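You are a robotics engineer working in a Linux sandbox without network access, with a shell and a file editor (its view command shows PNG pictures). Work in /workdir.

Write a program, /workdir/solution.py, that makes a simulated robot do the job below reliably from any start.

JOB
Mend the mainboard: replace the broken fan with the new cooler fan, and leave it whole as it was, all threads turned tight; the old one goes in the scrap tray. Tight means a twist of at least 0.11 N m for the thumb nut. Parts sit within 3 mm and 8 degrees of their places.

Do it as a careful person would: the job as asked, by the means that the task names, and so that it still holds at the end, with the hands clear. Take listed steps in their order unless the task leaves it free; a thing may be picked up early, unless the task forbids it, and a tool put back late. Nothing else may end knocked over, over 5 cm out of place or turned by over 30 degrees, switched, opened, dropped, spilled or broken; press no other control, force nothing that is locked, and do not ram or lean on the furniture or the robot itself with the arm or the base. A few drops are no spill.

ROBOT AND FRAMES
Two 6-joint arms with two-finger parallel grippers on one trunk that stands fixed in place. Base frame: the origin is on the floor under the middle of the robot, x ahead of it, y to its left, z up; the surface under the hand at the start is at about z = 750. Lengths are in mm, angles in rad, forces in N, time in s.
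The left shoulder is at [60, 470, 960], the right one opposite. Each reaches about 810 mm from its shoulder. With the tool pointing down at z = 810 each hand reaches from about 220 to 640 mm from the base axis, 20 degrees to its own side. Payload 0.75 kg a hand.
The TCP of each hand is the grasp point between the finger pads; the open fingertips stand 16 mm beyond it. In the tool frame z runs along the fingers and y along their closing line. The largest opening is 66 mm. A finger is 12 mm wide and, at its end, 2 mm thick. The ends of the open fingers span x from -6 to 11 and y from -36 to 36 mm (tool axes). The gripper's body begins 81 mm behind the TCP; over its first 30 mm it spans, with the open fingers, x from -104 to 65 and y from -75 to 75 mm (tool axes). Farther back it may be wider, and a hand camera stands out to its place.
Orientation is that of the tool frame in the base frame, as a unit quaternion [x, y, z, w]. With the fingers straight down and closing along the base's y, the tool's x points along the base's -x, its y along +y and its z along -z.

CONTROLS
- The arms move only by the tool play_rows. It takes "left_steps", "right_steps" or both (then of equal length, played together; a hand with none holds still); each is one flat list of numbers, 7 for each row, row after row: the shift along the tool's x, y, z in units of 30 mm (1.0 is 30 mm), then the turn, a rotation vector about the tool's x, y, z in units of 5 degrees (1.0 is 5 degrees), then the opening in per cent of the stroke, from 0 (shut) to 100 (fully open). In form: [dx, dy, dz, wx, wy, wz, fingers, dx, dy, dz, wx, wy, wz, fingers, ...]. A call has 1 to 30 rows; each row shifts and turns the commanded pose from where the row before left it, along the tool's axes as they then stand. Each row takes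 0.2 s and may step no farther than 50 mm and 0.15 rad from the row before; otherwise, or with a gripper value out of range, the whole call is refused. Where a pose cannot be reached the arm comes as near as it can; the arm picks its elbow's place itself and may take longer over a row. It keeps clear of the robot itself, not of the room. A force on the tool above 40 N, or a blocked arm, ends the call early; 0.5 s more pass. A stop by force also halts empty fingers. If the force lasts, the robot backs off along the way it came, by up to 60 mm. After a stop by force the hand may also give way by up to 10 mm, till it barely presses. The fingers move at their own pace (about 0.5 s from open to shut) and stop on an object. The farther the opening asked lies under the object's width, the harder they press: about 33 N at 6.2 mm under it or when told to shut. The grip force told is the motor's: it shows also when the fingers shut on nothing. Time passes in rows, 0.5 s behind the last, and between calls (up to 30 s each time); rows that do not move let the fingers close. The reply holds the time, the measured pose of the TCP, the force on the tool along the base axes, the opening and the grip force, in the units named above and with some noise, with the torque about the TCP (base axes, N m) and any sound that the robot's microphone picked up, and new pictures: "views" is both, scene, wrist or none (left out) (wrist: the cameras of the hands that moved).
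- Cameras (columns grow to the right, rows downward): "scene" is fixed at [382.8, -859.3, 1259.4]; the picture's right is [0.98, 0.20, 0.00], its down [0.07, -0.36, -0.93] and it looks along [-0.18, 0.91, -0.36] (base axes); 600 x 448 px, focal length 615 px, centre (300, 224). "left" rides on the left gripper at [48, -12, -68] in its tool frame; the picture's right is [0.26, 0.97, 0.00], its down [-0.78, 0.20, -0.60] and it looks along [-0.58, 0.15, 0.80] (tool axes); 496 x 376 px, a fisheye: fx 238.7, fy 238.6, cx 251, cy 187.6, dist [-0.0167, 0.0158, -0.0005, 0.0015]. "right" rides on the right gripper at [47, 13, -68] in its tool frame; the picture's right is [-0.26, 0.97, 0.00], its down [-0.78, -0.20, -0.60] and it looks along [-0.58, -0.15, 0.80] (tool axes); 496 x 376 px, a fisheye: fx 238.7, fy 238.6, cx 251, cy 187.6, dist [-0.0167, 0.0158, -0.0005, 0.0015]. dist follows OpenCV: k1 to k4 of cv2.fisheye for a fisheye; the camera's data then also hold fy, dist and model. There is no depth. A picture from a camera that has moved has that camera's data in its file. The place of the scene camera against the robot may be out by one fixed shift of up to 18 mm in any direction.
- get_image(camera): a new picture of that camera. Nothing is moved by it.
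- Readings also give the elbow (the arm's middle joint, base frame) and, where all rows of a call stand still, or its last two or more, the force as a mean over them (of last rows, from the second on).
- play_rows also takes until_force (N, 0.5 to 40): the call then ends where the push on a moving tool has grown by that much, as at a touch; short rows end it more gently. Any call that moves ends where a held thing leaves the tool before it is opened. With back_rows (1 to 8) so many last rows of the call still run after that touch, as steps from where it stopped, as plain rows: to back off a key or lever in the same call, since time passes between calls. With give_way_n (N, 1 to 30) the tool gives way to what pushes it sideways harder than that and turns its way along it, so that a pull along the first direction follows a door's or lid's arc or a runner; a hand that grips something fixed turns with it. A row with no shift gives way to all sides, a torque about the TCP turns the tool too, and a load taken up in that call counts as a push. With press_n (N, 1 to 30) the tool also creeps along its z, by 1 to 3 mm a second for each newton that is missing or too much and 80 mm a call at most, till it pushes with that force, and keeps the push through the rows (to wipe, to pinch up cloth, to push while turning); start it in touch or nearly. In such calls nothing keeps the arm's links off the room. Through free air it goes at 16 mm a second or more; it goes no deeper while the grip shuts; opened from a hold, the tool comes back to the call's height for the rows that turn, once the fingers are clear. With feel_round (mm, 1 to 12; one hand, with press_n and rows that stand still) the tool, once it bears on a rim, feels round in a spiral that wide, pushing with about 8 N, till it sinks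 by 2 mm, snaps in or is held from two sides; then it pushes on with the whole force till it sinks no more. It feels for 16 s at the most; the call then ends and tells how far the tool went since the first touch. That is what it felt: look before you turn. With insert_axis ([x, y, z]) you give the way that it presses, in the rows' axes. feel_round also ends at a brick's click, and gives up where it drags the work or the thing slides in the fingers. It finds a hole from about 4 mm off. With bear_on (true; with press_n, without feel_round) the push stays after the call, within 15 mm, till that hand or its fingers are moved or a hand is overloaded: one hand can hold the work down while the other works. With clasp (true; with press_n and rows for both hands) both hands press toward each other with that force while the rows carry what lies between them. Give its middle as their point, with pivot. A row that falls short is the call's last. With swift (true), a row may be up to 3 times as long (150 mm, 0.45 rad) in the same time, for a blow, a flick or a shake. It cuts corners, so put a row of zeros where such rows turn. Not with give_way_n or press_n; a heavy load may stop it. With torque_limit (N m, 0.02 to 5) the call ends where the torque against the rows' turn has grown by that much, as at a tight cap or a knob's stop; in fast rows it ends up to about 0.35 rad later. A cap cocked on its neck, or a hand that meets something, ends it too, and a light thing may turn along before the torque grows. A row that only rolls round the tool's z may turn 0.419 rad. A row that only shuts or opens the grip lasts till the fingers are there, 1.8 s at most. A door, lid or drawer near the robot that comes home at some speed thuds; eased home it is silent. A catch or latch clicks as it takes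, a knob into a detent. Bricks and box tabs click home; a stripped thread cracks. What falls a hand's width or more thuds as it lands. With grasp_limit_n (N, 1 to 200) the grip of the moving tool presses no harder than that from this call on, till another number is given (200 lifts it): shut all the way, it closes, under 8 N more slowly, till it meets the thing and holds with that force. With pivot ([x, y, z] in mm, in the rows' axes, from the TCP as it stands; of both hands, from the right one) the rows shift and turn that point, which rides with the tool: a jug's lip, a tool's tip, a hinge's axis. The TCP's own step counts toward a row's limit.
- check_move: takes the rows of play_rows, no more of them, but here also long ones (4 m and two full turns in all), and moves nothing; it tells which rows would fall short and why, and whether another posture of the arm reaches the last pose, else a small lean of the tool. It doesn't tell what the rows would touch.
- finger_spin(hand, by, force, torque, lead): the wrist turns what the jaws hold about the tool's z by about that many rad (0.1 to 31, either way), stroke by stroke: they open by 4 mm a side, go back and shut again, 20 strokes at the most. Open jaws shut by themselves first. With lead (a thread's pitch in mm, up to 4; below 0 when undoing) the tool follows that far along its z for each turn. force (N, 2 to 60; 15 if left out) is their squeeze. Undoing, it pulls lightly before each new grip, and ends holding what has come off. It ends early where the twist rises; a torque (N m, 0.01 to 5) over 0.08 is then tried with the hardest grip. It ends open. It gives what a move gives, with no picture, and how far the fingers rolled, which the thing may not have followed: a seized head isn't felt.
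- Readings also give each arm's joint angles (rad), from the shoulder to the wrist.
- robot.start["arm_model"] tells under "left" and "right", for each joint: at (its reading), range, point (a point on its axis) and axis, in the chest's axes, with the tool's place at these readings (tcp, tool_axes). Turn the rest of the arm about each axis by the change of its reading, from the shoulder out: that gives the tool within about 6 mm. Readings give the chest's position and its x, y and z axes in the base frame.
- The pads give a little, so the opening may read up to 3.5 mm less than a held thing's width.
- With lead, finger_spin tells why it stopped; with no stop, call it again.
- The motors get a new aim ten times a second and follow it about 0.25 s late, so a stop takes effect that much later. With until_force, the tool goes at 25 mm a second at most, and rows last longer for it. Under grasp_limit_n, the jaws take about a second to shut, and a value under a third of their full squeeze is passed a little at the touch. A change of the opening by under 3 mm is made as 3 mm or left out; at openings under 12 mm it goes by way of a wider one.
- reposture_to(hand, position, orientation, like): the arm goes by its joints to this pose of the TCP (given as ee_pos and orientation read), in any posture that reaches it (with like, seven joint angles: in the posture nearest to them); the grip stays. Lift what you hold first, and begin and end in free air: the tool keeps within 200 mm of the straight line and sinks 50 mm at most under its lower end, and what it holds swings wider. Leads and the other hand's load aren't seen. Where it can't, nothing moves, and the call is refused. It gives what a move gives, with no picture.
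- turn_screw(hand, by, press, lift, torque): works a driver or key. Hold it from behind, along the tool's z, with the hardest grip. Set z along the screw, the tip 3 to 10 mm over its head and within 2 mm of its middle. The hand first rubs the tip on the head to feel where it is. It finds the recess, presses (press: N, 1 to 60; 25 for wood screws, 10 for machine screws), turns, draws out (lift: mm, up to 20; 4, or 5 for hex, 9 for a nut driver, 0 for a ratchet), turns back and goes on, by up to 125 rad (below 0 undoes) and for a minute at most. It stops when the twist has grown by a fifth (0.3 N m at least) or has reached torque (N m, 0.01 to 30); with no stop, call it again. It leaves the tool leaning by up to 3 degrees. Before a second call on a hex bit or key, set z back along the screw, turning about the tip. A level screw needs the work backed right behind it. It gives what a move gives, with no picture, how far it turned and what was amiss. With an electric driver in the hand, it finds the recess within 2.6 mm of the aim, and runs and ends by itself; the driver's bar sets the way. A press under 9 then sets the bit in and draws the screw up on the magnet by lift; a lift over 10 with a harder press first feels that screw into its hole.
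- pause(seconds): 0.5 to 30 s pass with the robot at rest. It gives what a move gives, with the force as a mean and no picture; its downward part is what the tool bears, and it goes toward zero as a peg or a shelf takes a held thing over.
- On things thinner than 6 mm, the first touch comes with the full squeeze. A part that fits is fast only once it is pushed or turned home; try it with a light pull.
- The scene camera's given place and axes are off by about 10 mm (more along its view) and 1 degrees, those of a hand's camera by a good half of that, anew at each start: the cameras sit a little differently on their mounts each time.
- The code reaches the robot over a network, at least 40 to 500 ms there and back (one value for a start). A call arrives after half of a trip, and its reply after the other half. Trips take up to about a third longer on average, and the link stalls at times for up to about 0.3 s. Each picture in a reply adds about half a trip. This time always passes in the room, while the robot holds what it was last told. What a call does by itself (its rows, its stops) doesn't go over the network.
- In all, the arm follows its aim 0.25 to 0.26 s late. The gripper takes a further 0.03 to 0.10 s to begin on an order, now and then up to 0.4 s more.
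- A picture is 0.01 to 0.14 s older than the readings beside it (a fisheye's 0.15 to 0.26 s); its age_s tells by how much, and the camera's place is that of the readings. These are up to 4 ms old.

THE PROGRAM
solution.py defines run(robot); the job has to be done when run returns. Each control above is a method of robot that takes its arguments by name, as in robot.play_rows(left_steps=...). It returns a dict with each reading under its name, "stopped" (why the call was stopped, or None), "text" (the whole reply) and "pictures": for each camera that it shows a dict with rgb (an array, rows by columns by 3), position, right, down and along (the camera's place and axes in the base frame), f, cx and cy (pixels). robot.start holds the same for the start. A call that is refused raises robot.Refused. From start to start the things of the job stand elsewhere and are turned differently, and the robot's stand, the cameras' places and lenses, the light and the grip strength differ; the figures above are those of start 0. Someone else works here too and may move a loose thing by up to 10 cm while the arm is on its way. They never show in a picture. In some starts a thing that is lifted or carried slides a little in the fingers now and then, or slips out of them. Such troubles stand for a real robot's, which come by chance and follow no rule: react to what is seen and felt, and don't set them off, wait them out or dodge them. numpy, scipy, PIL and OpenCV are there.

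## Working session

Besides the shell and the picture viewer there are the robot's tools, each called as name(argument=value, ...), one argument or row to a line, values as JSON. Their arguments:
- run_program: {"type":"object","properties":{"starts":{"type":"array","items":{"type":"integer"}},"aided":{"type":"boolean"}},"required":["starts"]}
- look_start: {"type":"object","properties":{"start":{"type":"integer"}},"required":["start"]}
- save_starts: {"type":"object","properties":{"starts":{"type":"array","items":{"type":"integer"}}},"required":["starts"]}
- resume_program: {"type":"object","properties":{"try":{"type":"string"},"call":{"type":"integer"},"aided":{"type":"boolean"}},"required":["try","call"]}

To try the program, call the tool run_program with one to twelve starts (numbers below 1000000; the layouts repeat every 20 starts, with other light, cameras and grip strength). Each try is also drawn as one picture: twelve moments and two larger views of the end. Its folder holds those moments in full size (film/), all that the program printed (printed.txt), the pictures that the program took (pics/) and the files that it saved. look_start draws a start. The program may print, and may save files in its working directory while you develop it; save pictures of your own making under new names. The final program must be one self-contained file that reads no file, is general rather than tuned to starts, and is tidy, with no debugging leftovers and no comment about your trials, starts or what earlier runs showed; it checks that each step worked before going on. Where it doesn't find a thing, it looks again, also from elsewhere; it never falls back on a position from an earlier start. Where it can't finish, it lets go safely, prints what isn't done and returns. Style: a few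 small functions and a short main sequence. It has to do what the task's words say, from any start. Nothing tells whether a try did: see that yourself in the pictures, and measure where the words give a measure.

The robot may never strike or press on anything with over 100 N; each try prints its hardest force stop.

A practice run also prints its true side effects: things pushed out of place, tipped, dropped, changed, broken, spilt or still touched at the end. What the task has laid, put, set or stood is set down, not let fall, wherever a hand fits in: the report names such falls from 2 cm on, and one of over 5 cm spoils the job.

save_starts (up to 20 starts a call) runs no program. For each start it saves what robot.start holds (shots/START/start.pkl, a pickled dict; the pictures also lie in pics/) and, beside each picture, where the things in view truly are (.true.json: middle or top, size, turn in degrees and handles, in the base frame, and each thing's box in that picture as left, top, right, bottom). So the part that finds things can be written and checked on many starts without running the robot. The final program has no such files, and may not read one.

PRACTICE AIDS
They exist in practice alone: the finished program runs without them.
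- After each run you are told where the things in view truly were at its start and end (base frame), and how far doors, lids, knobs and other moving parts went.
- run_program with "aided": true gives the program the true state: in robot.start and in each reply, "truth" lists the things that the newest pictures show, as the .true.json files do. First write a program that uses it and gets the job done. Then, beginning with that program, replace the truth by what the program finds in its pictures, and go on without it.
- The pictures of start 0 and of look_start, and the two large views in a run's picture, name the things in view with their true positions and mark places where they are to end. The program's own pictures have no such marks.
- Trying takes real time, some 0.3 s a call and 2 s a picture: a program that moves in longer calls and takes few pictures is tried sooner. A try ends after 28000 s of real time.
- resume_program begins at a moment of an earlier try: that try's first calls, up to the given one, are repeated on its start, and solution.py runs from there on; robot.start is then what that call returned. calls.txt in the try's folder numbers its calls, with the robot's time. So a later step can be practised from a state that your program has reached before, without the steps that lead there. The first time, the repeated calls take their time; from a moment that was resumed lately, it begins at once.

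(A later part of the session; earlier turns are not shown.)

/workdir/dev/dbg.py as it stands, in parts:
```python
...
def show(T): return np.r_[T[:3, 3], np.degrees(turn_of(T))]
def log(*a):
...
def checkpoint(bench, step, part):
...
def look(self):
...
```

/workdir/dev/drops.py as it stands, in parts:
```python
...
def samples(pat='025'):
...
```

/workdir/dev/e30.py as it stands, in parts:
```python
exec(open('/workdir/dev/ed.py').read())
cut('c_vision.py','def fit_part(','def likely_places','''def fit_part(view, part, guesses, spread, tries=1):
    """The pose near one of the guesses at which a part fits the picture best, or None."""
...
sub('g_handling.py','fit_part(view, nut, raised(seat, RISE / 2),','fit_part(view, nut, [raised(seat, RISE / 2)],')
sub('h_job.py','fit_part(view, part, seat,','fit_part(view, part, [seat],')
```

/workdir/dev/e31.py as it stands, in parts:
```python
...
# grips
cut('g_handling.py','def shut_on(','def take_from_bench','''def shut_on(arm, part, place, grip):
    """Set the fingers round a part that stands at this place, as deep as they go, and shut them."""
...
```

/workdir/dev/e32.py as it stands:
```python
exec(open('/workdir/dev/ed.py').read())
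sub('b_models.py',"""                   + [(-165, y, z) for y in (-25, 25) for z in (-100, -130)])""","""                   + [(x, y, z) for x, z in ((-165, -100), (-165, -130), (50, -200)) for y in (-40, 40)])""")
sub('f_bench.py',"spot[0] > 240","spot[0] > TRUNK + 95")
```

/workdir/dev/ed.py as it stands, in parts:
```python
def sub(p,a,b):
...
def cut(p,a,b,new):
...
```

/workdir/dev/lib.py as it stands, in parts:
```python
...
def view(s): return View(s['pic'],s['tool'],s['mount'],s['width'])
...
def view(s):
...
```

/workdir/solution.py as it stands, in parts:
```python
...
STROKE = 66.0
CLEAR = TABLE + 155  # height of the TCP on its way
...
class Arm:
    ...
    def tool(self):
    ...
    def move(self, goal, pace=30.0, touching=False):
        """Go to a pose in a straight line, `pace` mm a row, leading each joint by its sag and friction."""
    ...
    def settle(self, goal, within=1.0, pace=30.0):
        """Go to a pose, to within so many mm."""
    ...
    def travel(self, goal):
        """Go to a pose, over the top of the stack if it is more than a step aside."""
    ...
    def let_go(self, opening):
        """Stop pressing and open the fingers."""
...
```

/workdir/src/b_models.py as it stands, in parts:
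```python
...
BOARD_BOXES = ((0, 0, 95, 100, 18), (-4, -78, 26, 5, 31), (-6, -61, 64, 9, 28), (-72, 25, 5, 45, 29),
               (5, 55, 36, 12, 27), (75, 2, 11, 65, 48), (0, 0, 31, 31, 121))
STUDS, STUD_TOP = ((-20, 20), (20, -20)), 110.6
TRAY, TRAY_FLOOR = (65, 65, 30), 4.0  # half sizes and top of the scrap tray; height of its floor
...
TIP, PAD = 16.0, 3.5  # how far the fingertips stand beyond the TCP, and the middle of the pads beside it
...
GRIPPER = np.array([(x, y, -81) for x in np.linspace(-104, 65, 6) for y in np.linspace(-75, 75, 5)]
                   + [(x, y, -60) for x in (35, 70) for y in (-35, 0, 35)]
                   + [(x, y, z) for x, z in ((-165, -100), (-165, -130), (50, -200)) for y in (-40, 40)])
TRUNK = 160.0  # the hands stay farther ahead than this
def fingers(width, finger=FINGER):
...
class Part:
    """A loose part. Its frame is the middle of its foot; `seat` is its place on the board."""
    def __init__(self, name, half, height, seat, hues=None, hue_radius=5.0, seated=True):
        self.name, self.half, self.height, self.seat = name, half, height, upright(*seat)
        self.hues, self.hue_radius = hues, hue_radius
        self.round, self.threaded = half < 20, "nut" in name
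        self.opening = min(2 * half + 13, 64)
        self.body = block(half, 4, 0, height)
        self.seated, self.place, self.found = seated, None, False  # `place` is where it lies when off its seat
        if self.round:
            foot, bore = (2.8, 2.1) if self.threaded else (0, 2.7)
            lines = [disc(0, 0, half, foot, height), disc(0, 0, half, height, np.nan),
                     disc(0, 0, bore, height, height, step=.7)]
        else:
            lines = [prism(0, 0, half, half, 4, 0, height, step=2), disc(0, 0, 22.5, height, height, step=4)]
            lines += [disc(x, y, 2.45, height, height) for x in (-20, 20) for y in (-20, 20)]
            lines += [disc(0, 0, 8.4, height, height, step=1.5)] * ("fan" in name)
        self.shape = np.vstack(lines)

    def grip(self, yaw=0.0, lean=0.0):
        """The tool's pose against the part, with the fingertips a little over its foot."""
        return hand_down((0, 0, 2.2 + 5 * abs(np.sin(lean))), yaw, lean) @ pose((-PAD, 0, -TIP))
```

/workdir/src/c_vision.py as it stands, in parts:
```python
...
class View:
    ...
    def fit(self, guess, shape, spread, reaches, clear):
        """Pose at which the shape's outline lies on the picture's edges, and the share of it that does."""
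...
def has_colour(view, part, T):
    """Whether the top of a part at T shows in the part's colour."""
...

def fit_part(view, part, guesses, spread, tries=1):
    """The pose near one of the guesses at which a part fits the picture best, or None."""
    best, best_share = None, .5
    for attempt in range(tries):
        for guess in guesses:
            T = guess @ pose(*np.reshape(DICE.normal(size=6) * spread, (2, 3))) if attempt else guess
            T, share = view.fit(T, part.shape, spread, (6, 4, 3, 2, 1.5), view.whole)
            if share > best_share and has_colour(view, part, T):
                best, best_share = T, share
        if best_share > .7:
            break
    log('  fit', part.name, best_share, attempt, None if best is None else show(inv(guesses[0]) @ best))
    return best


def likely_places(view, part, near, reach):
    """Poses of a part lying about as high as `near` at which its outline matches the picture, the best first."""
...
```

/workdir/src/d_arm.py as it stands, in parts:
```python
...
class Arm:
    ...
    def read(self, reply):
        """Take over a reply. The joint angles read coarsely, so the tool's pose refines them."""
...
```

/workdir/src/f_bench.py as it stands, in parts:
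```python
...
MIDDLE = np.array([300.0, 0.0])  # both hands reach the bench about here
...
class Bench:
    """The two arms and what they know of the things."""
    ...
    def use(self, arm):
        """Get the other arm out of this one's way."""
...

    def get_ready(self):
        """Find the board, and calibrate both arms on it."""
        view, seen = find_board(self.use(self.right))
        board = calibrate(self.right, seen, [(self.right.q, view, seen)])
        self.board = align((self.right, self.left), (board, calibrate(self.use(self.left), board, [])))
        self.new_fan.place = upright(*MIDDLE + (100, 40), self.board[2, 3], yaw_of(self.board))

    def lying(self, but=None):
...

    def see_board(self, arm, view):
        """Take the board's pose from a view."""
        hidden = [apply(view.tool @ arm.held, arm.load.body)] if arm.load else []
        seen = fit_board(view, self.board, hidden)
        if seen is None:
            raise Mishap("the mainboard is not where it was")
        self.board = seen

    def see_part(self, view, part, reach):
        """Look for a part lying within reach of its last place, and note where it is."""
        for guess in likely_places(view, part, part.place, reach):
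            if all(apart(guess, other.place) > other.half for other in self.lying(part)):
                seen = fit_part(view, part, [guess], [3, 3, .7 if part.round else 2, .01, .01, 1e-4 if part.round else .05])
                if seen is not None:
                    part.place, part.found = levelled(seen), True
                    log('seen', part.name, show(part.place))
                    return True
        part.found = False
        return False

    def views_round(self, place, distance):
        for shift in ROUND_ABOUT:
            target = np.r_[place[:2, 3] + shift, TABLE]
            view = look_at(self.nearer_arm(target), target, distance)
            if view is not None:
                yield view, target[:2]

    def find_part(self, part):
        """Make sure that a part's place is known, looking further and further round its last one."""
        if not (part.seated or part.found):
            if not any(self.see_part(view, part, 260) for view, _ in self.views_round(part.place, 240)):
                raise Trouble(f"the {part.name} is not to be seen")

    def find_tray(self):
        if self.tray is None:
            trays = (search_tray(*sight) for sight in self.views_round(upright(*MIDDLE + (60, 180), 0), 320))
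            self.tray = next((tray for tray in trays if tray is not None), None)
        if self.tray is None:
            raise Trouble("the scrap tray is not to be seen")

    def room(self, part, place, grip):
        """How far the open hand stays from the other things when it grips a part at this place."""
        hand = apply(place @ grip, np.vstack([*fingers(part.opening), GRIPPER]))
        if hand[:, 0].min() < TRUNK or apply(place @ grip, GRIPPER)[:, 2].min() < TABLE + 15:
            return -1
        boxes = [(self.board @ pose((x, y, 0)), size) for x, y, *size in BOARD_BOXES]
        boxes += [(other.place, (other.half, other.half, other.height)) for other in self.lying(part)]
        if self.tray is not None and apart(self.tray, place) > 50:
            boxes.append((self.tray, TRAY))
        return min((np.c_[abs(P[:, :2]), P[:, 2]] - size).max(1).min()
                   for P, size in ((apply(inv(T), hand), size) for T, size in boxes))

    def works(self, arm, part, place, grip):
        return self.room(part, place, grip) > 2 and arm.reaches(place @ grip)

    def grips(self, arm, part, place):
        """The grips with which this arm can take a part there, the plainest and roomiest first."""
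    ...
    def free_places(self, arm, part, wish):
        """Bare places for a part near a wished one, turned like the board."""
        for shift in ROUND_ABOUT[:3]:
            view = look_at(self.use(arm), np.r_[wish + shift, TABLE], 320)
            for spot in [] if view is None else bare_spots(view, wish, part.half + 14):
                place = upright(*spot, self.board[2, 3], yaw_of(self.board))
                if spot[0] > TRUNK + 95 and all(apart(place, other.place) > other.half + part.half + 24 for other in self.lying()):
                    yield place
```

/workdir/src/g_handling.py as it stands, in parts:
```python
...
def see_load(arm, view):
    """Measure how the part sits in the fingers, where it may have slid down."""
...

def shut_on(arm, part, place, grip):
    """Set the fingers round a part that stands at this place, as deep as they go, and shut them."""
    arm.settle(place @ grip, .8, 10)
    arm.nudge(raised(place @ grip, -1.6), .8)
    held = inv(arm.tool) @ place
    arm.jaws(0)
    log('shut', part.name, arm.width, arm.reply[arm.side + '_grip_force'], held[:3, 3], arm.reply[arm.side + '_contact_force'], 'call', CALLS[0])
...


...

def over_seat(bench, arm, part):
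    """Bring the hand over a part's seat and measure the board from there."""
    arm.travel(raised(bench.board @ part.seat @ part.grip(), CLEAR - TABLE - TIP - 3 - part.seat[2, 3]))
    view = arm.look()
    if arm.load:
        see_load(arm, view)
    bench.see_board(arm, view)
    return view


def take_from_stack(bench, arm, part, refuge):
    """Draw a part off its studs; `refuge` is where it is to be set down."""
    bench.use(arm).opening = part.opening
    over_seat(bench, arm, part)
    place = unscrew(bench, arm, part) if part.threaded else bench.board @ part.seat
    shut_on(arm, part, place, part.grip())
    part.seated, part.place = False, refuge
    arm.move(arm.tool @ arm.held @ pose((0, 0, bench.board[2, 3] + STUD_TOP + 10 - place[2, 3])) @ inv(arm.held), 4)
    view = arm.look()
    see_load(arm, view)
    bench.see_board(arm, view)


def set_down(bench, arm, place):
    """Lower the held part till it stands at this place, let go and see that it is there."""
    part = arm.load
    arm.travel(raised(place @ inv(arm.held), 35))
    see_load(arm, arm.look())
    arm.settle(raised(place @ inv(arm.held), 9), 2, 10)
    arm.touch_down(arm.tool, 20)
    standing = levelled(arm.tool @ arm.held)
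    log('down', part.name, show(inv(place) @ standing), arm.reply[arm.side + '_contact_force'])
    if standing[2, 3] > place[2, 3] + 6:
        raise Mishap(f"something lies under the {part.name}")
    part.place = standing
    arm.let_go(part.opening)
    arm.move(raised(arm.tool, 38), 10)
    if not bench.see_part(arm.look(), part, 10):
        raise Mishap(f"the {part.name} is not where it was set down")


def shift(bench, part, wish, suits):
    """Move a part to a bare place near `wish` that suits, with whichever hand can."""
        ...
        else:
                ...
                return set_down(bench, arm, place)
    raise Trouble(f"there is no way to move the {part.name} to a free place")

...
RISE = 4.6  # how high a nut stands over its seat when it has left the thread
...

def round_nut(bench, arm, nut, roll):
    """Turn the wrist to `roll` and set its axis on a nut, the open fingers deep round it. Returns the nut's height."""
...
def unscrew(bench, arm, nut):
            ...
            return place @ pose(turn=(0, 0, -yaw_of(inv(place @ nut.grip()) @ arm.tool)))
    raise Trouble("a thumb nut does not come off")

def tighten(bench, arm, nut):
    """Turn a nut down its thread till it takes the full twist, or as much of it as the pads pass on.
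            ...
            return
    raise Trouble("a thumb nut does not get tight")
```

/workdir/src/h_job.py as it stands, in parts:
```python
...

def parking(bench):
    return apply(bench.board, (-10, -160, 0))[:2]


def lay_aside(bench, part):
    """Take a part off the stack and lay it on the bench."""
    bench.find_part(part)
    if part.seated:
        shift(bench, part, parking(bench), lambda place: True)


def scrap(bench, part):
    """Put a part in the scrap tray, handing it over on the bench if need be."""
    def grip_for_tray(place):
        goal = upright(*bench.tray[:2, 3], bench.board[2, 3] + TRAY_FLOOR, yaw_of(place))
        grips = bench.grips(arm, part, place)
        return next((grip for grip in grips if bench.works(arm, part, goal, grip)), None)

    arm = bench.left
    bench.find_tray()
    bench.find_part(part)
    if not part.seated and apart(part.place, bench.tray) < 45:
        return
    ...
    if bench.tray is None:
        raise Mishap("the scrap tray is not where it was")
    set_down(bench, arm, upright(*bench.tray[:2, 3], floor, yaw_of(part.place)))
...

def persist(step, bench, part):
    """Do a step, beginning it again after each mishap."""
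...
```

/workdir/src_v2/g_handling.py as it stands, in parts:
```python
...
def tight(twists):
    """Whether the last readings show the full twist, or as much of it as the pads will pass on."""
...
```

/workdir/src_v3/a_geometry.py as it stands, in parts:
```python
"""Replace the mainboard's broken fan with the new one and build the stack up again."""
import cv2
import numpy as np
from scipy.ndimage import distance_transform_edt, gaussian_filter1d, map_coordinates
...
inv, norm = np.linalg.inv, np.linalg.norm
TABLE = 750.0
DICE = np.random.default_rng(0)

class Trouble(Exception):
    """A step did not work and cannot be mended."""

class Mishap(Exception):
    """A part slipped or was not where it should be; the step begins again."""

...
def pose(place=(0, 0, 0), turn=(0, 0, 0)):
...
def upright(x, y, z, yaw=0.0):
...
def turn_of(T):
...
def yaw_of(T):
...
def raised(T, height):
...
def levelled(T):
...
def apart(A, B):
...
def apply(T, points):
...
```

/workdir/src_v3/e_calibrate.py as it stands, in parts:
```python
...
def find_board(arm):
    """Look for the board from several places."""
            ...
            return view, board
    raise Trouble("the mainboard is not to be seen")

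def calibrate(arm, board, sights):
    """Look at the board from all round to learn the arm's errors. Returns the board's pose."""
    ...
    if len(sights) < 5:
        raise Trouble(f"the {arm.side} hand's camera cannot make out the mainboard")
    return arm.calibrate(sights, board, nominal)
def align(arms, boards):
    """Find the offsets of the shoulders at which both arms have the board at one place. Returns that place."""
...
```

```bash
cd /workdir; cat > dev/u13.py <<'EOF'
exec(open('/workdir/dev/drops.py').read().split("if __name__")[0])
from multiprocessing import Pool
def parts():
    old=Part("broken fan", 25, 15, (0, 0, 47.6), (5, 45))
    c=[Part("air duct", 25, 14, (0, 0, 62.6), (195, 255), 24),Part("dust filter", 25, 9, (0, 0, 76.6)), Part("grille", 25, 8, (0, 0, 85.6))]
    c += [Part("spacer", 6.5, 10, (*stud, 93.6), (30, 75), 4.6) for stud in STUDS]
    c += [Part("thumb nut", 9, 12, (*stud, 103.6), (-25, 16)) for stud in STUDS]
    return [old]+c
def fit1(view,part,guess,spread,tries):
    best=(0,guess)
    for attempt in range(tries):
        T = guess @ pose(*np.reshape(DICE.normal(size=6) * spread, (2, 3))) if attempt else guess
        T, share = view.fit(T, part.shape, spread, (6, 4, 3, 2, 1.5), view.whole)
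        if share>best[0] and has_colour(view,part,T): best=(share,T)
    return best
def job(a):
    run,s=a; v=view(s); part=parts()[s['index']]; t0=time.time()
    mb=s['mb'];B=upright(*mb['centre'][:2],750,np.radians(mb['yaw']+90))
    trs=[(apply(inv(B),t['centre']),t.get('tilt')) for t in s['ts']]
    res=[]
    for h in range(0,110,12):
        near=upright(*s['near'][:2,3],TABLE+h,yaw_of(s['board']))
        for g in likely_places(v,part,near,120)[:3]:
            sh,T=fit1(v,part,g,[2,2,5,.05,.05,1e-4] if part.round else [3,3,6,.2,.2,.05],4)
            res.append((sh,T))
    res.sort(key=lambda r:-r[0]); out=[];seen=[]
    for sh,T in res:
        c=apply(inv(s['board'])@T,(0,0,part.height/2))
        if sh<.45 or any(norm(c-x)<6 for x in seen): continue
        seen.append(c)
        d=min([(norm(c-t),tilt) for t,tilt in trs] or [(99,0)])
        out.append(f"{sh:.2f} d{d[0]:.0f} z{c[2]:.0f} t{np.degrees(np.arccos(T[2,2])):.0f}/{d[1]}")
    return f"{run[4:]} {s['fallen'][:8]} {[(int(t[2]),x) for t,x in trs]} {time.time()-t0:.0f}s | "+' | '.join(out[:4])
if __name__=='__main__':
    with Pool(2) as p:
        for r in p.map(job,list(samples())): print(r)
EOF
time python3 dev/u13.py
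```

```text
start0 thumb nu [(110, 0), (30, 0)] 1s | 0.75 d3 z33 t3/0 | 0.75 d10 z39 t2/0 | 0.61 d30 z57 t9/0 | 0.60 d23 z51 t4/0
start0 thumb nu [(110, 0), (30, 0)] 1s | 0.83 d21 z44 t2/0 | 0.80 d2 z31 t2/0 | 0.79 d28 z48 t4/0 | 0.71 d12 z23 t7/0
start0 thumb nu [(6, 0), (30, 0)] 1s | 0.87 d3 z32 t3/0 | 0.82 d6 z25 t6/0 | 0.75 d16 z41 t1/0 | 0.68 d29 z51 t4/0
start0 thumb nu [(6, 0), (30, 0)] 1s | 0.83 d24 z42 t1/0 | 0.81 d5 z31 t3/0 | 0.75 d41 z52 t5/0 | 0.71 d17 z19 t5/0
start0 spacer [(99, 0), (8, 42)] 1s | 0.65 d6 z3 t2/42 | 0.60 d26 z31 t5/42 | 0.60 d19 z25 t5/42 | 0.57 d11 z17 t2/42
start0 spacer [(99, 0), (8, 42)] 1s | 0.70 d33 z29 t0/42 | 0.64 d67 z54 t2/42 | 0.63 d50 z39 t0/42 | 0.61 d20 z19 t3/42
start0 spacer [(24, 90), (8, 41)] 1s | 0.55 d18 z7 t10/90 | 0.54 d32 z52 t2/90 | 0.52 d7 z18 t8/90 | 0.46 d41 z60 t3/90
start0 spacer [(24, 90), (8, 41)] 1s | 0.78 d4 z10 t4/41 | 0.77 d13 z18 t3/41 | 0.60 d29 z30 t1/41 | 0.58 d49 z23 t1/90
start0 grille [(4, 180)] 2s | 0.68 d3 z2 t2/180 | 0.57 d229 z76 t5/180 | 0.55 d165 z94 t7/180 | 0.55 d208 z99 t5/180
start0 grille [(4, 180)] 2s | 0.74 d6 z-1 t1/180 | 0.59 d135 z76 t8/180 | 0.58 d137 z89 t0/180 | 0.55 d164 z7 t19/180
start0 dust fil [(9, 171)] 3s | 0.88 d3 z9 t10/171 | 0.68 d49 z2 t4/171 | 0.63 d29 z32 t19/171 | 0.53 d163 z103 t3/171
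start0 dust fil [(9, 171)] 3s | 0.89 d3 z6 t8/171 | 0.68 d49 z1 t3/171 | 0.59 d25 z25 t6/171 | 0.58 d162 z88 t8/171
start0 air duct [(55, 56)] 3s | 0.55 d37 z64 t5/56 | 0.46 d30 z50 t7/56
start0 air duct [(55, 56)] 2s | 
start0 broken f [(16, 2)] 2s | 0.70 d2 z16 t2/2 | 0.56 d10 z25 t12/2 | 0.56 d46 z-2 t9/2
start0 broken f [(16, 2)] 2s | 0.72 d5 z13 t2/2 | 0.49 d6 z18 t4/2 | 0.48 d42 z42 t9/2 | 0.46 d195 z94 t3/2
start1 thumb nu [(109, 0), (99, 0)] 1s | 0.95 d3 z102 t2/0 | 0.86 d2 z111 t1/0 | 0.59 d13 z89 t10/0 | 0.58 d32 z118 t4/0
start1 thumb nu [(109, 0), (99, 0)] 1s | 0.90 d5 z101 t2/0 | 0.85 d8 z112 t2/0 | 0.68 d13 z103 t2/0 | 0.66 d40 z91 t6/0
start1 thumb nu [(6, 180), (99, 0)] 1s | 0.83 d8 z13 t4/180 | 0.82 d3 z5 t3/180 | 0.80 d12 z104 t3/0 | 0.76 d11 z92 t4/0
start1 thumb nu [(6, 180), (99, 0)] 1s | 0.70 d9 z101 t1/0 | 0.67 d8 z5 t0/180 | 0.61 d25 z90 t2/0 | 0.60 d51 z115 t3/0
start1 spacer [(98, 0), (5, 0)] 1s | 0.94 d3 z2 t1/0 | 0.93 d4 z9 t1/0 | 0.55 d29 z31 t7/0 | 0.54 d47 z49 t5/0
start1 spacer [(98, 0), (5, 0)] 1s | 0.71 d3 z3 t3/0 | 0.53 d54 z45 t6/0 | 0.51 d11 z12 t5/0 | 0.51 d78 z62 t2/0
start1 spacer [(24, 90), (5, 0)] 1s | 1.00 d15 z19 t5/0 | 0.88 d5 z9 t2/0 | 0.83 d24 z28 t7/0 | 0.55 d18 z8 t13/90
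start1 spacer [(24, 90), (5, 0)] 1s | 0.86 d4 z1 t2/0 | 0.83 d5 z8 t1/0 | 0.66 d16 z12 t2/90 | 0.63 d9 z16 t6/90
start1 grille [(29, 17)] 2s | 0.82 d3 z28 t16/17 | 0.66 d84 z83 t1/17 | 0.61 d8 z35 t10/17 | 0.60 d157 z1 t3/17
start1 grille [(29, 17)] 2s | 0.61 d111 z52 t10/17 | 0.60 d166 z41 t8/17 | 0.60 d160 z88 t3/17 | 0.60 d81 z63 t27/17
start1 dust fil [(15, 18)] 2s | 0.81 d4 z17 t14/18 | 0.71 d131 z75 t2/18 | 0.61 d165 z112 t12/18 | 0.60 d95 z34 t13/18
start1 dust fil [(15, 18)] 2s | 0.96 d3 z13 t17/18 | 0.63 d21 z30 t11/18 | 0.62 d167 z82 t17/18 | 0.61 d31 z37 t3/18
start1 air duct [(53, 50)] 2s | 0.61 d57 z11 t6/50 | 0.57 d30 z65 t17/50 | 0.57 d42 z82 t9/50 | 0.55 d43 z38 t5/50
start1 air duct [(53, 50)] 2s | 0.55 d72 z29 t4/50 | 0.53 d89 z20 t3/50 | 0.51 d52 z22 t21/50 | 0.47 d108 z51 t2/50
start2 thumb nu [(110, 0), (28, 0)] 1s | 0.94 d8 z34 t3/0 | 0.91 d3 z25 t4/0 | 0.84 d5 z112 t4/0 | 0.76 d7 z105 t3/0
start2 thumb nu [(110, 0), (28, 0)] 1s | 1.00 d13 z20 t3/0 | 1.00 d3 z29 t1/0 | 0.81 d20 z39 t3/0 | 0.65 d35 z7 t8/0
start2 thumb nu [(100, 0), (28, 0)] 1s | 0.93 d4 z103 t2/0 | 0.87 d2 z30 t2/0 | 0.87 d8 z36 t3/0 | 0.71 d75 z15 t2/0
start2 thumb nu [(100, 0), (28, 0)] 1s | 0.95 d3 z29 t4/0 | 0.91 d12 z35 t3/0 | 0.84 d5 z23 t4/0 | 0.83 d3 z101 t2/0
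start2 spacer [(99, 0), (23, 0)] 1s | 0.73 d1 z22 t3/0 | 0.72 d10 z33 t3/0 | 0.69 d8 z16 t3/0 | 0.52 d18 z40 t9/0
start2 spacer [(99, 0), (23, 0)] 1s | 0.67 d2 z24 t3/0 | 0.63 d6 z19 t1/0 | 0.62 d54 z81 t3/0 | 0.58 d24 z5 t4/0
start2 spacer [(5, 0), (23, 0)] 1s | 0.84 d1 z24 t3/0 | 0.80 d10 z32 t1/0 | 0.76 d2 z3 t0/0 | 0.75 d8 z13 t4/0
start2 spacer [(5, 0), (23, 0)] 1s | 0.81 d3 z2 t1/0 | 0.77 d5 z19 t2/0 | 0.77 d10 z11 t4/0 | 0.75 d8 z28 t1/0
start2 grille [(29, 17)] 2s | 0.82 d82 z83 t0/17 | 0.65 d142 z90 t19/17 | 0.63 d184 z65 t6/17 | 0.61 d31 z-0 t3/17
start2 grille [(29, 17)] 2s | 0.70 d209 z108 t20/17 | 0.65 d78 z86 t3/17 | 0.65 d159 z88 t1/17 | 0.63 d85 z77 t6/17
start2 dust fil [(15, 14)] 2s | 0.96 d2 z14 t13/14 | 0.64 d153 z92 t5/14 | 0.60 d33 z45 t15/14 | 0.59 d163 z77 t2/14
start2 dust fil [(15, 14)] 2s | 0.83 d2 z13 t15/14 | 0.62 d151 z114 t1/14 | 0.61 d115 z97 t25/14 | 0.59 d162 z81 t2/14
start2 air duct [(18, 19)] 2s | 0.96 d1 z17 t19/19 | 0.62 d16 z33 t10/19 | 0.47 d35 z50 t13/19
start2 air duct [(18, 19)] 2s | 0.98 d1 z18 t19/19 | 0.56 d171 z78 t5/19 | 0.51 d17 z30 t10/19
start2 broken f [(13, 10)] 2s | 0.62 d1 z13 t9/10
start2 broken f [(13, 10)] 2s | 0.79 d1 z12 t11/10 | 0.47 d20 z28 t3/10
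start3 thumb nu [(110, 0), (6, 0)] 1s | 0.71 d1 z5 t3/0 | 0.66 d9 z14 t3/0 | 0.62 d50 z51 t1/0 | 0.50 d23 z26 t2/0
start3 thumb nu [(110, 0), (6, 0)] 1s | 0.81 d2 z7 t4/0 | 0.78 d11 z13 t3/0 | 0.62 d95 z116 t12/0
start3 thumb nu [(6, 0), (6, 0)] 1s | 0.89 d3 z9 t4/0 | 0.86 d1 z5 t1/0 | 0.52 d38 z40 t5/0 | 0.51 d52 z53 t1/0
start3 thumb nu [(6, 0), (6, 0)] 1s | 0.90 d1 z6 t2/0 | 0.90 d7 z12 t5/0 | 0.84 d3 z8 t2/0 | 0.81 d14 z17 t4/0
start3 spacer [(99, 0), (5, 180)] 1s | 0.89 d4 z2 t1/180 | 0.73 d9 z13 t5/180 | 0.52 d35 z37 t8/180 | 0.52 d68 z68 t4/180
start3 spacer [(99, 0), (5, 180)] 1s | 0.83 d1 z5 t2/180 | 0.57 d19 z18 t2/180 | 0.56 d38 z33 t3/180 | 0.54 d25 z17 t5/180
start3 spacer [(99, 0), (5, 180)] 1s | 0.63 d5 z103 t4/0 | 0.60 d9 z92 t3/0 | 0.57 d19 z114 t3/0 | 0.49 d52 z55 t3/0
start3 spacer [(99, 0), (5, 180)] 1s | 0.51 d119 z64 t4/0 | 0.50 d151 z51 t1/0 | 0.48 d61 z83 t1/0 | 0.47 d29 z87 t5/0
start3 grille [(20, 43)] 2s | 0.56 d143 z89 t1/43 | 0.55 d17 z35 t20/43 | 0.55 d130 z74 t5/43 | 0.55 d165 z101 t5/43
start3 grille [(20, 43)] 2s | 0.64 d165 z74 t21/43 | 0.59 d111 z89 t6/43 | 0.57 d69 z64 t5/43 | 0.57 d139 z101 t5/43
start3 dust fil [(115, 0)] 2s | 0.86 d2 z115 t0/0 | 0.61 d8 z108 t5/0 | 0.59 d211 z4 t7/0 | 0.59 d203 z22 t1/0
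start3 dust fil [(115, 0)] 2s | 0.68 d78 z92 t10/0 | 0.63 d143 z29 t15/0 | 0.61 d4 z113 t3/0 | 0.60 d130 z91 t2/0
start4 thumb nu [(110, 0), (9, 90)] 1s | 0.55 d11 z17 t5/90 | 0.51 d18 z25 t2/90 | 0.48 d59 z64 t2/90 | 0.47 d5 z5 t8/90
start4 thumb nu [(110, 0), (9, 90)] 1s | 0.56 d14 z15 t7/90 | 0.56 d35 z33 t6/90 | 0.56 d22 z114 t2/0 | 0.53 d25 z24 t6/90
start4 thumb nu [(6, 0), (9, 90)] 1s | 0.98 d2 z8 t4/0 | 0.93 d9 z15 t5/0 | 0.56 d15 z20 t1/90 | 0.56 d89 z93 t4/0
start4 thumb nu [(6, 0), (9, 90)] 1s | 0.91 d3 z6 t2/0 | 0.90 d7 z11 t4/0 | 0.56 d28 z24 t4/90 | 0.53 d37 z31 t7/90
start4 spacer [(99, 0), (5, 180)] 1s | 0.83 d1 z6 t1/180 | 0.76 d10 z15 t3/180 | 0.55 d31 z34 t5/180 | 0.54 d92 z88 t3/180
start4 spacer [(99, 0), (5, 180)] 1s | 0.58 d2 z5 t2/180 | 0.57 d35 z30 t3/180 | 0.51 d11 z7 t7/180 | 0.47 d109 z71 t4/180
start4 spacer [(-745, 0), (5, 180)] 1s | 0.88 d5 z1 t1/180 | 0.80 d6 z10 t2/180 | 0.56 d66 z67 t4/180 | 0.54 d47 z49 t3/180
start4 spacer [(-745, 0), (5, 180)] 1s | 0.79 d1 z4 t2/180 | 0.63 d13 z16 t6/180 | 0.57 d46 z42 t3/180 | 0.52 d29 z26 t5/180
start4 grille [(15, 3)] 2s | 0.85 d141 z82 t0/3 | 0.85 d2 z13 t3/3 | 0.58 d13 z27 t16/3 | 0.57 d155 z62 t6/3
start4 grille [(15, 3)] 2s | 0.69 d2 z13 t8/3 | 0.65 d14 z4 t8/3 | 0.59 d129 z89 t7/3 | 0.58 d165 z95 t7/3
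start4 dust fil [(22, 3)] 2s | 0.92 d2 z21 t1/3 | 0.66 d30 z12 t4/3 | 0.63 d193 z102 t1/3 | 0.62 d25 z46 t15/3
start4 dust fil [(22, 3)] 2s | 0.95 d2 z23 t3/3 | 0.70 d35 z3 t1/3 | 0.60 d166 z80 t13/3 | 0.58 d167 z89 t3/3
start4 air duct [(34, 8)] 2s | 0.94 d1 z34 t7/8 | 0.52 d24 z13 t21/8
start4 air duct [(34, 8)] 2s | 0.93 d3 z32 t7/8 | 0.62 d20 z19 t4/8 | 0.54 d64 z74 t9/8 | 0.53 d74 z81 t6/8
start4 broken f [(37, 8)] 2s | 0.74 d1 z37 t9/8 | 0.68 d7 z30 t12/8 | 0.49 d14 z49 t5/8
start4 broken f [(37, 8)] 2s | 0.76 d3 z35 t8/8 | 0.57 d175 z51 t11/8 | 0.56 d23 z52 t3/8 | 0.53 d42 z64 t2/8
start5 thumb nu [(110, 0), (6, 0)] 1s | 0.82 d1 z6 t2/0 | 0.56 d17 z22 t8/0 | 0.46 d52 z52 t2/0 | 0.45 d79 z77 t3/0
start5 thumb nu [(110, 0), (6, 0)] 1s | 0.94 d2 z5 t1/0 | 0.94 d8 z12 t2/0 | 0.55 d27 z26 t6/0 | 0.53 d58 z50 t14/0
start5 thumb nu [(100, 0), (6, 0)] 1s | 0.94 d8 z13 t2/0 | 0.92 d2 z8 t1/0 | 0.84 d3 z102 t2/0 | 0.74 d6 z95 t2/0
start5 thumb nu [(100, 0), (6, 0)] 1s | 0.81 d4 z102 t1/0 | 0.57 d28 z80 t8/0 | 0.50 d47 z82 t5/0
start5 spacer [(99, 0), (5, 0)] 1s | 0.94 d8 z-2 t2/0 | 0.88 d6 z11 t2/0 | 0.59 d22 z25 t2/0 | 0.58 d78 z75 t3/0
start5 spacer [(99, 0), (5, 0)] 1s | 0.85 d2 z4 t3/0 | 0.62 d16 z16 t2/0 | 0.61 d9 z5 t3/0 | 0.52 d33 z25 t3/0
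real	0m52.993s
user	1m40.262s
sys	0m1.467s
```

```bash
cd /workdir; cat > dev/u14.py <<'EOF'
exec(open('/workdir/dev/u13.py').read().split("def job")[0])
def job(a):
    (run,s),(_,s2)=a; v=view(s); v2=view(s2); part=parts()[s['index']]; t0=time.time()
    mb=s['mb'];B=upright(*mb['centre'][:2],750,np.radians(mb['yaw']+90))
    trs=[(apply(inv(B),t['centre']),t.get('tilt')) for t in s['ts']]
    res=[]
    for va,vb in((v,v2),(v2,v)):
      for h in range(0,115,12):
        near=upright(*s['near'][:2,3],TABLE+h,yaw_of(s['board']))
        for g in likely_places(va,part,near,120)[:3]:
            sp=[3,3,5,.01,.01,1e-4] if part.round else [3,3,5,.2,.2,.05]
            sh,T=fit1(va,part,g,sp,4)
            if sh<.5: continue
            sh2,T2=fit1(vb,part,T,sp,1)
            if sh2<.5: continue
            sh,T=fit1(va,part,T2,sp,1)
            res.append(((sh+sh2)/2,T,norm((T-T2)[:3,3]),np.degrees(norm(turn_of(inv(T)@T2)))))
    res.sort(key=lambda r:-r[0]); out=[];seen=[]
    for sh,T,e,ea in res:
        c=apply(inv(s['board'])@T,(0,0,part.height/2))
        if sh<.5 or e>4 or any(norm(c-x)<4 for x in seen): continue
        seen.append(c)
        d=min([(norm(c-t),tilt) for t,tilt in trs] or [(99,0)])
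        out.append(f"{sh:.2f} e{e:.1f},{ea:.0f} d{d[0]:.0f} z{c[2]:.0f} t{np.degrees(np.arccos(T[2,2])):.0f}/{d[1]}")
    return f"{run[9:]} {s['fallen'][:8]} {[(int(t[2]),x) for t,x in trs]} {time.time()-t0:.0f}s | "+' | '.join(out[:3])
if __name__=='__main__':
    S=list(samples())
    with Pool(2) as p:
        for r in p.map(job,[(a,b) for a,b in zip(S,S[1:]) if a[0]==b[0] and a[1]['index']==b[1]['index']]): print(r)
EOF
time python3 dev/u14.py; grep -h -B1 " seen " runs/023*/log.txt | grep -v "^--" | head -0; python3 - <<'EOF'
import glob,re,collections,numpy as np
R=collections.defaultdict(list)
for f in glob.glob('/workdir/runs/02[23]*/log.txt'):
    L=open(f).read().splitlines()
    for i,l in enumerate(L):
        if ' seen ' in l:
            m=re.search(r'fit (\D+) ([\d.]+) ',L[i-2]); R[m.group(1)].append(float(m.group(2)))
for k,x in R.items(): print(k,len(x),np.percentile(x,[0,2,10,50]))
EOF
```

```text
0 thumb nu [(110, 0), (30, 0)] 2s | 0.80 e3.7,0 d9 z38 t0/0 | 0.73 e1.9,0 d2 z31 t2/0
0 thumb nu [(6, 0), (30, 0)] 2s | 
0 spacer [(99, 0), (8, 42)] 2s | 0.55 e2.7,0 d8 z14 t0/42 | 0.53 e2.2,0 d4 z6 t0/42
0 spacer [(24, 90), (8, 41)] 2s | 
0 grille [(4, 180)] 4s | 0.72 e3.5,2 d6 z-1 t1/180
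0 dust fil [(9, 171)] 4s | 0.76 e3.1,8 d4 z8 t16/171 | 0.68 e3.9,1 d49 z1 t3/171
0 air duct [(55, 56)] 4s | 
0 broken f [(16, 2)] 4s | 0.62 e2.4,3 d2 z14 t6/2
1 thumb nu [(109, 0), (99, 0)] 2s | 0.91 e2.8,0 d3 z102 t1/0 | 0.87 e2.9,0 d2 z111 t1/0
1 thumb nu [(6, 180), (99, 0)] 2s | 0.80 e2.3,0 d4 z4 t1/180 | 0.74 e0.9,0 d5 z99 t0/0 | 0.71 e2.9,0 d3 z97 t0/0
1 spacer [(98, 0), (5, 0)] 2s | 0.82 e2.3,0 d4 z1 t1/0 | 0.52 e3.5,0 d88 z88 t0/0 | 0.52 e3.0,0 d35 z38 t0/0
1 spacer [(24, 90), (5, 0)] 2s | 0.86 e2.9,0 d2 z6 t1/0
1 grille [(29, 17)] 4s | 0.56 e3.4,8 d121 z53 t3/17 | 0.55 e4.0,10 d6 z33 t12/17
1 dust fil [(15, 18)] 5s | 0.88 e3.7,2 d3 z17 t18/18 | 0.64 e3.6,6 d3 z14 t11/18 | 0.54 e3.5,8 d100 z29 t30/18
1 air duct [(53, 50)] 6s | 
2 thumb nu [(110, 0), (28, 0)] 2s | 0.96 e3.0,0 d6 z32 t0/0 | 0.95 e1.1,0 d2 z29 t1/0 | 0.79 e0.9,0 d1 z109 t1/0
2 thumb nu [(100, 0), (28, 0)] 2s | 0.86 e3.9,0 d3 z102 t0/0
2 spacer [(99, 0), (23, 0)] 2s | 0.69 e1.4,0 d3 z25 t0/0
2 spacer [(5, 0), (23, 0)] 2s | 0.81 e3.0,0 d4 z24 t1/0 | 0.77 e0.8,0 d3 z2 t0/0
2 grille [(29, 17)] 5s | 0.69 e2.8,2 d82 z83 t0/17 | 0.59 e1.9,12 d85 z77 t3/17
2 dust fil [(15, 14)] 5s | 0.90 e2.0,1 d1 z14 t16/14
2 air duct [(18, 19)] 5s | 0.97 e0.8,1 d1 z17 t19/19
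2 broken f [(13, 10)] 5s | 0.70 e2.5,2 d3 z10 t12/10
3 thumb nu [(110, 0), (6, 0)] 2s | 0.74 e3.3,0 d2 z6 t2/0 | 0.74 e3.1,0 d5 z1 t0/0
3 thumb nu [(6, 0), (6, 0)] 2s | 0.87 e3.6,0 d3 z3 t1/0 | 0.86 e0.9,0 d2 z7 t0/0
3 spacer [(99, 0), (5, 180)] 2s | 0.87 e3.7,0 d5 z0 t1/180
3 spacer [(99, 0), (5, 180)] 2s | 
3 grille [(20, 43)] 5s | 0.57 e3.5,14 d192 z68 t14/43 | 0.55 e1.6,11 d8 z27 t29/43 | 0.54 e2.0,4 d8 z13 t14/43
3 dust fil [(115, 0)] 5s | 0.74 e4.0,5 d1 z115 t0/0 | 0.57 e2.9,5 d201 z25 t3/0
4 thumb nu [(110, 0), (9, 90)] 2s | 
4 thumb nu [(6, 0), (9, 90)] 2s | 0.88 e2.4,0 d1 z5 t0/0
4 spacer [(99, 0), (5, 180)] 2s | 0.74 e2.2,0 d6 z-1 t1/180
4 spacer [(-745, 0), (5, 180)] 2s | 0.84 e2.6,0 d4 z1 t0/180
4 grille [(15, 3)] 5s | 0.65 e3.4,10 d6 z9 t17/3 | 0.64 e3.8,8 d139 z83 t4/3 | 0.62 e1.7,7 d155 z82 t19/3
4 dust fil [(22, 3)] 6s | 0.92 e1.8,1 d1 z21 t2/3 | 0.60 e2.0,6 d31 z12 t3/3 | 0.59 e2.9,7 d25 z46 t15/3
4 air duct [(34, 8)] 6s | 0.92 e2.0,0 d1 z35 t7/8
4 broken f [(37, 8)] 6s | 0.68 e3.1,10 d2 z35 t11/8
5 thumb nu [(110, 0), (6, 0)] 2s | 0.88 e1.4,0 d1 z5 t0/0
5 thumb nu [(100, 0), (6, 0)] 2s | 0.81 e1.4,0 d0 z100 t1/0
5 spacer [(99, 0), (5, 0)] 2s | 0.87 e0.7,0 d5 z1 t1/0 | 0.87 e1.8,0 d1 z5 t0/0
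cooler fan 86 [0.6   0.617 0.725 0.81 ]
thumb nut 92 [0.55   0.7582 0.83   0.94  ]
spacer 92 [0.66   0.6964 0.74   0.82  ]
grille 48 [0.75 0.75 0.78 0.83]
dust filter 51 [0.72 0.77 0.85 0.89]
air duct 48 [0.55   0.8038 0.857  0.955 ]
broken fan 66 [0.73  0.75  0.785 0.935]
real	1m7.941s
user	2m6.800s
sys	0m2.377s
```

```bash
cd /workdir; cat > dev/e33.py <<'EOF'
exec(open('/workdir/dev/ed.py').read())
cut('a_geometry.py','class Trouble','class Mishap','')
sub('a_geometry.py','"""A part slipped or was not where it should be; the step begins again."""','"""Something did not go as planned; the step begins again."""')
sub('b_models.py','''        self.seated, self.place, self.found = seated, None, False  # `place` is where it lies when off its seat
''','''        self.seated, self.place = seated, None  # `place` is where it lies when off its seat
        self.found = self.astray = False  # a part gone astray may lie askew and on top of other things
''')
sub('b_models.py','''    def grip(self, yaw''','''    def lose(self, near):
        self.seated, self.found, self.astray, self.place = False, False, True, levelled(near)

    def grip(self, yaw''')
sub('c_vision.py','def fit_part(view, part, guesses, spread, tries=1):','def fit_part(view, part, guesses, spread, tries=1, least=.5, possible=lambda T: True):')
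sub('c_vision.py','best, best_share = None, .5','best, best_share = None, least')
sub('c_vision.py','if share > best_share and has_colour(view, part, T):','if share > best_share and has_colour(view, part, T) and possible(T):')
sub('e_calibrate.py','raise Trouble("the mainboard','raise Mishap("the mainboard')
sub('e_calibrate.py','raise Trouble(f"the {arm.side}','raise Mishap(f"the {arm.side}')
cut('f_bench.py','    def get_ready(','    def see_board','''    def others(self, but=None):
        """The parts whose places are known, with those places."""
        return [(part, self.board @ part.seat if part.seated else part.place)
                for part in (self.old_fan, self.new_fan, *self.covers) if part is not but and (part.seated or part.found)]

''')
cut('f_bench.py','    def see_part(','    def views_round','''    def spot_on_bench(self, view, part, reach):
        """The pose of a part that lies flat within reach of its last place, or None."""
        spread = [3, 3, .7, .01, .01, 1e-4] if part.round else [3, 3, 2, .01, .01, .05]
        for guess in likely_places(view, part, part.place, reach):
            if all(apart(guess, place) > other.half for other, place in self.others(part)):
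                seen = fit_part(view, part, [guess], spread)
                if seen is not None:
                    return levelled(seen)
        return None

    def spot_astray(self, view, part, reach):
        """The pose of a part that may lie askew and at any height, or None."""
        def possible(T):
            twins = (place for other, place in self.others(part) if other.hues == part.hues)
            return all(apart(T, place) > 18 or abs(T - place)[2, 3] > (35 if part.round else 6) for place in twins)

        spread = [2, 2, 4, .01, .01, 1e-4] if part.round else [3, 3, 6, .2, .2, .05]
        levels = (upright(*part.place[:2, 3], TABLE + z, yaw_of(part.place)) for z in range(0, 115, 8))
        guesses = [guess for level in levels for guess in likely_places(view, part, level, reach)[:3]]
        seen = fit_part(view, part, [part.place, *guesses], spread, 4, .68, possible)
        return None if seen is None else raised(seen, max(self.board[2, 3] - seen[2, 3], 0))

    def see_part(self, view, part, reach):
        """Look for a part within reach of its last place, and note where it is."""
        seen = (self.spot_astray if part.astray else self.spot_on_bench)(view, part, reach)
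        part.found = seen is not None
        if part.found:
            part.place = seen
            log('seen', part.name, show(part.place), part.astray)
        return part.found

''')
cut('f_bench.py','    def find_part(','    def find_tray','''    def find_part(self, part):
        """Make sure that a part's place is known, looking further and further round its last one."""
        distance, reach = (170, 150) if part.astray else (240, 260)
        sights = (self.see_part(view, part, reach) for view, _ in self.views_round(part.place, distance))
        if not (part.seated or part.found or any(sights)):
            part.lose(part.place @ pose(DICE.normal(size=3) * 15))
            raise Mishap(f"the {part.name} is not to be seen")

''')
sub('f_bench.py','raise Trouble("the scrap tray','raise Mishap("the scrap tray')
cut('f_bench.py','    def room(','    def works','''    def room(self, part, place, grip):
        """How far the open hand stays from the things round a part when it grips it at this place."""
        def distance(points, T, size):
            P = apply(inv(T), points)
            return (np.c_[abs(P[:, :2]), P[:, 2]] - size).max(1).min()

        body = apply(place @ grip, GRIPPER)
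        if body[:, 0].min() < TRUNK or body[:, 2].min() < TABLE + 15:
            return 0
        hand = np.vstack([body, apply(place @ grip, np.vstack(fingers(part.opening)))])
        boxes = [(self.board @ pose((x, y, 0)), size) for x, y, *size in BOARD_BOXES]
        boxes += [(T, (other.half, other.half, other.height)) for other, T in self.others(part)]
        boxes += [] if self.tray is None else [(self.tray, TRAY)]
        return min(distance(hand, *box) for box in boxes if distance([place[:3, 3]], *box) > 4)

''')
sub('f_bench.py',"all(apart(place, other.place) > other.half + part.half + 24 for other in self.lying())","all(apart(place, T) > other.half + part.half + 24 for other, T in self.others())")
sub('g_handling.py','''    part.place = standing
''','''    part.place, part.astray = standing, False
''')
sub('g_handling.py','''    raise Trouble(f"there is no way to move the {part.name} to a free place")''','''    part.found = False
    raise Mishap(f"there is no way to move the {part.name} to a free place")''')
sub('g_handling.py','''    view = arm.look()
    bench.see_board(arm, view)
    seat = bench.board @ nut.seat
    seen = fit_part(view, nut, [raised(seat, RISE / 2)], [.3, .3, 3, .005, .005, 1e-4], tries=8)
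    if seen is None:
        raise Mishap("the thumb nut is not on its stud")
    height = (inv(seat) @ seen)[2, 3]
    goal = raised(seat, np.clip(height, 0, RISE))''','''    height = see_on_studs(bench, arm, nut, RISE)
    goal = raised(bench.board @ nut.seat, np.clip(height, 0, RISE))''')
sub('g_handling.py','''def round_nut(''','''def see_on_studs(bench, arm, part, most=0.0):
    """Check that a part is on its studs, at most this high over its seat. Returns that height."""
    view = arm.look()
    bench.see_board(arm, view)
    seat = bench.board @ part.seat
    spread = [.4, .4, 3, .005, .005, 1e-4] if part.round else [.5, .5, 3, .05, .05, .02]
    seen = fit_part(view, part, [raised(seat, most / 2)], spread, tries=12)
    log('seat', part.name, None if seen is None else show(inv(seat) @ seen))
    if seen is None or apart(seen, seat) > 2.5 or not -4 < (seen - seat)[2, 3] < most + 3:
        part.lose(seat)
        raise Mishap(f"the {part.name} is not on its studs")
    return (seen - seat)[2, 3]


def round_nut(''')
sub('g_handling.py','raise Trouble("a thumb nut does not come off")','raise Mishap("a thumb nut does not come off")')
sub('g_handling.py','raise Trouble("a thumb nut does not get tight")\n\n\n','raise Mishap("a thumb nut does not get tight")\n')
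cut('g_handling.py','def over_seat(','def take_from_stack','''def over_seat(bench, arm, part):
    arm.travel(raised(bench.board @ part.seat @ part.grip(), CLEAR - TABLE - TIP - 3 - part.seat[2, 3]))


''')
sub('g_handling.py','''    over_seat(bench, arm, part)
    place = unscrew''','''    over_seat(bench, arm, part)
    see_on_studs(bench, arm, part, RISE * part.threaded)
    place = unscrew''')
sub('g_handling.py','''    view = arm.look()
    see_load(arm, view)
    bench.see_board(arm, view)


def set_down''','''    see_load_and_board(bench, arm)


def set_down''')
sub('g_handling.py','''    view = arm.look()
    see_load(arm, view)
    bench.see_board(arm, view)
    arm.settle(on_studs''','''    see_load_and_board(bench, arm)
    arm.settle(on_studs''')
sub('g_handling.py','''def shut_on(''','''def see_load_and_board(bench, arm):
    view = arm.look()
    see_load(arm, view)
    bench.see_board(arm, view)


def shut_on(''')
cut('h_job.py','def parking(','def scrap','''def parking(bench):
    return apply(bench.board, (-10, -160, 0))[:2]


def get_ready(bench, fan):
    """Find the board, calibrate both arms on it, and find the new fan."""
    if bench.board is None:
        view, seen = find_board(bench.use(bench.right))
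        board = calibrate(bench.right, seen, [(bench.right.q, view, seen)])
        bench.board = align((bench.right, bench.left), (board, calibrate(bench.use(bench.left), board, [])))
        fan.place = upright(*MIDDLE + (100, 40), bench.board[2, 3], yaw_of(bench.board))
    bench.find_part(fan)


def lay_aside(bench, part):
    """Take a part off the stack and lay it on the bench."""
    bench.find_part(part)
    if part.seated or part.astray:
        shift(bench, part, parking(bench), lambda place: True)


''')
cut('h_job.py','''        over_seat(bench, arm, part)
        if part.threaded:''',None,'''        over_seat(bench, arm, part)
        see_load_and_board(bench, arm)
        (start_nut if part.threaded else slide_on)(bench, arm, part)
        part.seated, part.astray = True, False
        arm.let_go(part.opening)
    if part.threaded:
        tighten(bench, arm, part)
    arm.move(raised(arm.tool, CLEAR - arm.tool[2, 3]), 10)
    over_seat(bench, arm, part)
    see_on_studs(bench, arm, part)


def empty_hands(bench):
    """Take the hands up, and set down what they still hold."""
    for arm in (bench.left, bench.right):
        part = arm.load
        if part and not arm.grips(part):
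            arm.load = None
            part.lose(arm.tool @ arm.held)
            log('dropped', part.name, show(arm.tool))
        if not arm.load:
            arm.let_go(min(max(arm.width + 12, 30), STROKE))
        if arm.tool[2, 3] < CLEAR - 8:
            arm.move(raised(arm.tool, CLEAR - arm.tool[2, 3]), 6)
        if arm.load:
            set_down(bench, arm, part.place)


def recover(bench, part):
    """After a mishap: make sure of the board, and see whether a part gone astray is on its studs after all."""
    empty_hands(bench)
    if bench.board is not None:
        seen = find_board(bench.use(bench.right))[1]
        bench.board = upright(*seen[:2, 3], bench.board[2, 3], yaw_of(seen))
        if part.astray and not part.found and apart(part.place, bench.board) < 50:
            over_seat(bench, bench.right, part)
            with suppress(Mishap):
                see_on_studs(bench, bench.right, part, RISE * part.threaded)
                part.seated, part.astray = True, False


def clear_hands(bench, _):
    empty_hands(bench)
    for arm in (bench.left, bench.right):
        bench.use(arm)


def persist(bench, step, part):
    """Do a step, beginning it again after each mishap. Returns whether it worked."""
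    for attempt in range(10):
        try:
            if attempt:
                recover(bench, part)
            checkpoint(bench, step, part)
            step(bench, part)
            return True
        except (Mishap, bench.right.robot.Refused, np.linalg.LinAlgError) as mishap:
            print(f"Mishap: {mishap}.")
            log('MISHAP', mishap, 'call', CALLS[0])
    return False


def steps_of(bench):
    return [(get_ready, bench.new_fan),
            *((lay_aside, part) for part in bench.covers[::-1]),
            (scrap, bench.old_fan),
            *((put_on, part) for part in (bench.new_fan, *bench.covers))]


def run(robot):
    bench = Bench(robot)
    steps = steps_of(bench)
    while steps and persist(bench, *steps[0]):
        steps.pop(0)
    persist(bench, clear_hands, bench.new_fan)
    if steps:
        print("Not done:", ", ".join(f"{step.__name__} ({part.name})" for step, part in steps))
    else:
        print("The fan is replaced and both thumb nuts are tight.")
''')
sub('a_geometry.py','import cv2\n','from contextlib import suppress\n\nimport cv2\n')
EOF
python3 dev/e33.py; sed -i 's/persist(step, bench, part)/persist(bench, step, part)/' dev/dbg.py; python3 build.py dev/dbg.py; grep -n "Trouble\|lying(" solution.py; python3 -m pyflakes solution.py 2>&1 | head; grep -h "seat " runs/02[23]*/log.txt | sed 's/[][]/ /g' | awk '{n=NF; k=$3; print k,$(n-5),$(n-4),$(n-3)}' | python3 -c "
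import sys,collections,numpy as np
R=collections.defaultdict(list)
for l in sys.stdin:
    w=l.split()
    try: R[w[0]].append([float(x) for x in w[1:]])
    except: pass
for k,x in R.items(): x=np.array(x);print(k,len(x),x.mean(0).round(2),x.std(0).round(2),x.min(0),x.max(0))
"; grep -h "nut at" runs/02[23]*/log.txt | awk '{print $NF}' | sort -n | sed -n '1,4p;$p' ; grep -h "nut at" runs/02[23]*/log.txt | awk '{print $NF}' | sort -rn | head -12 | xargs
```

```text
1202 lines
python3.13: No module named pyflakes
-0.11
-0.09
-0.07
0.03
5.21
5.21 5.09 5.08 5.08 5.07 5.03 5.02 5.0 4.98 4.97 4.97 4.97awk: cmd. line:1: (FILENAME=- FNR=1) fatal: attempt to access field -1
```

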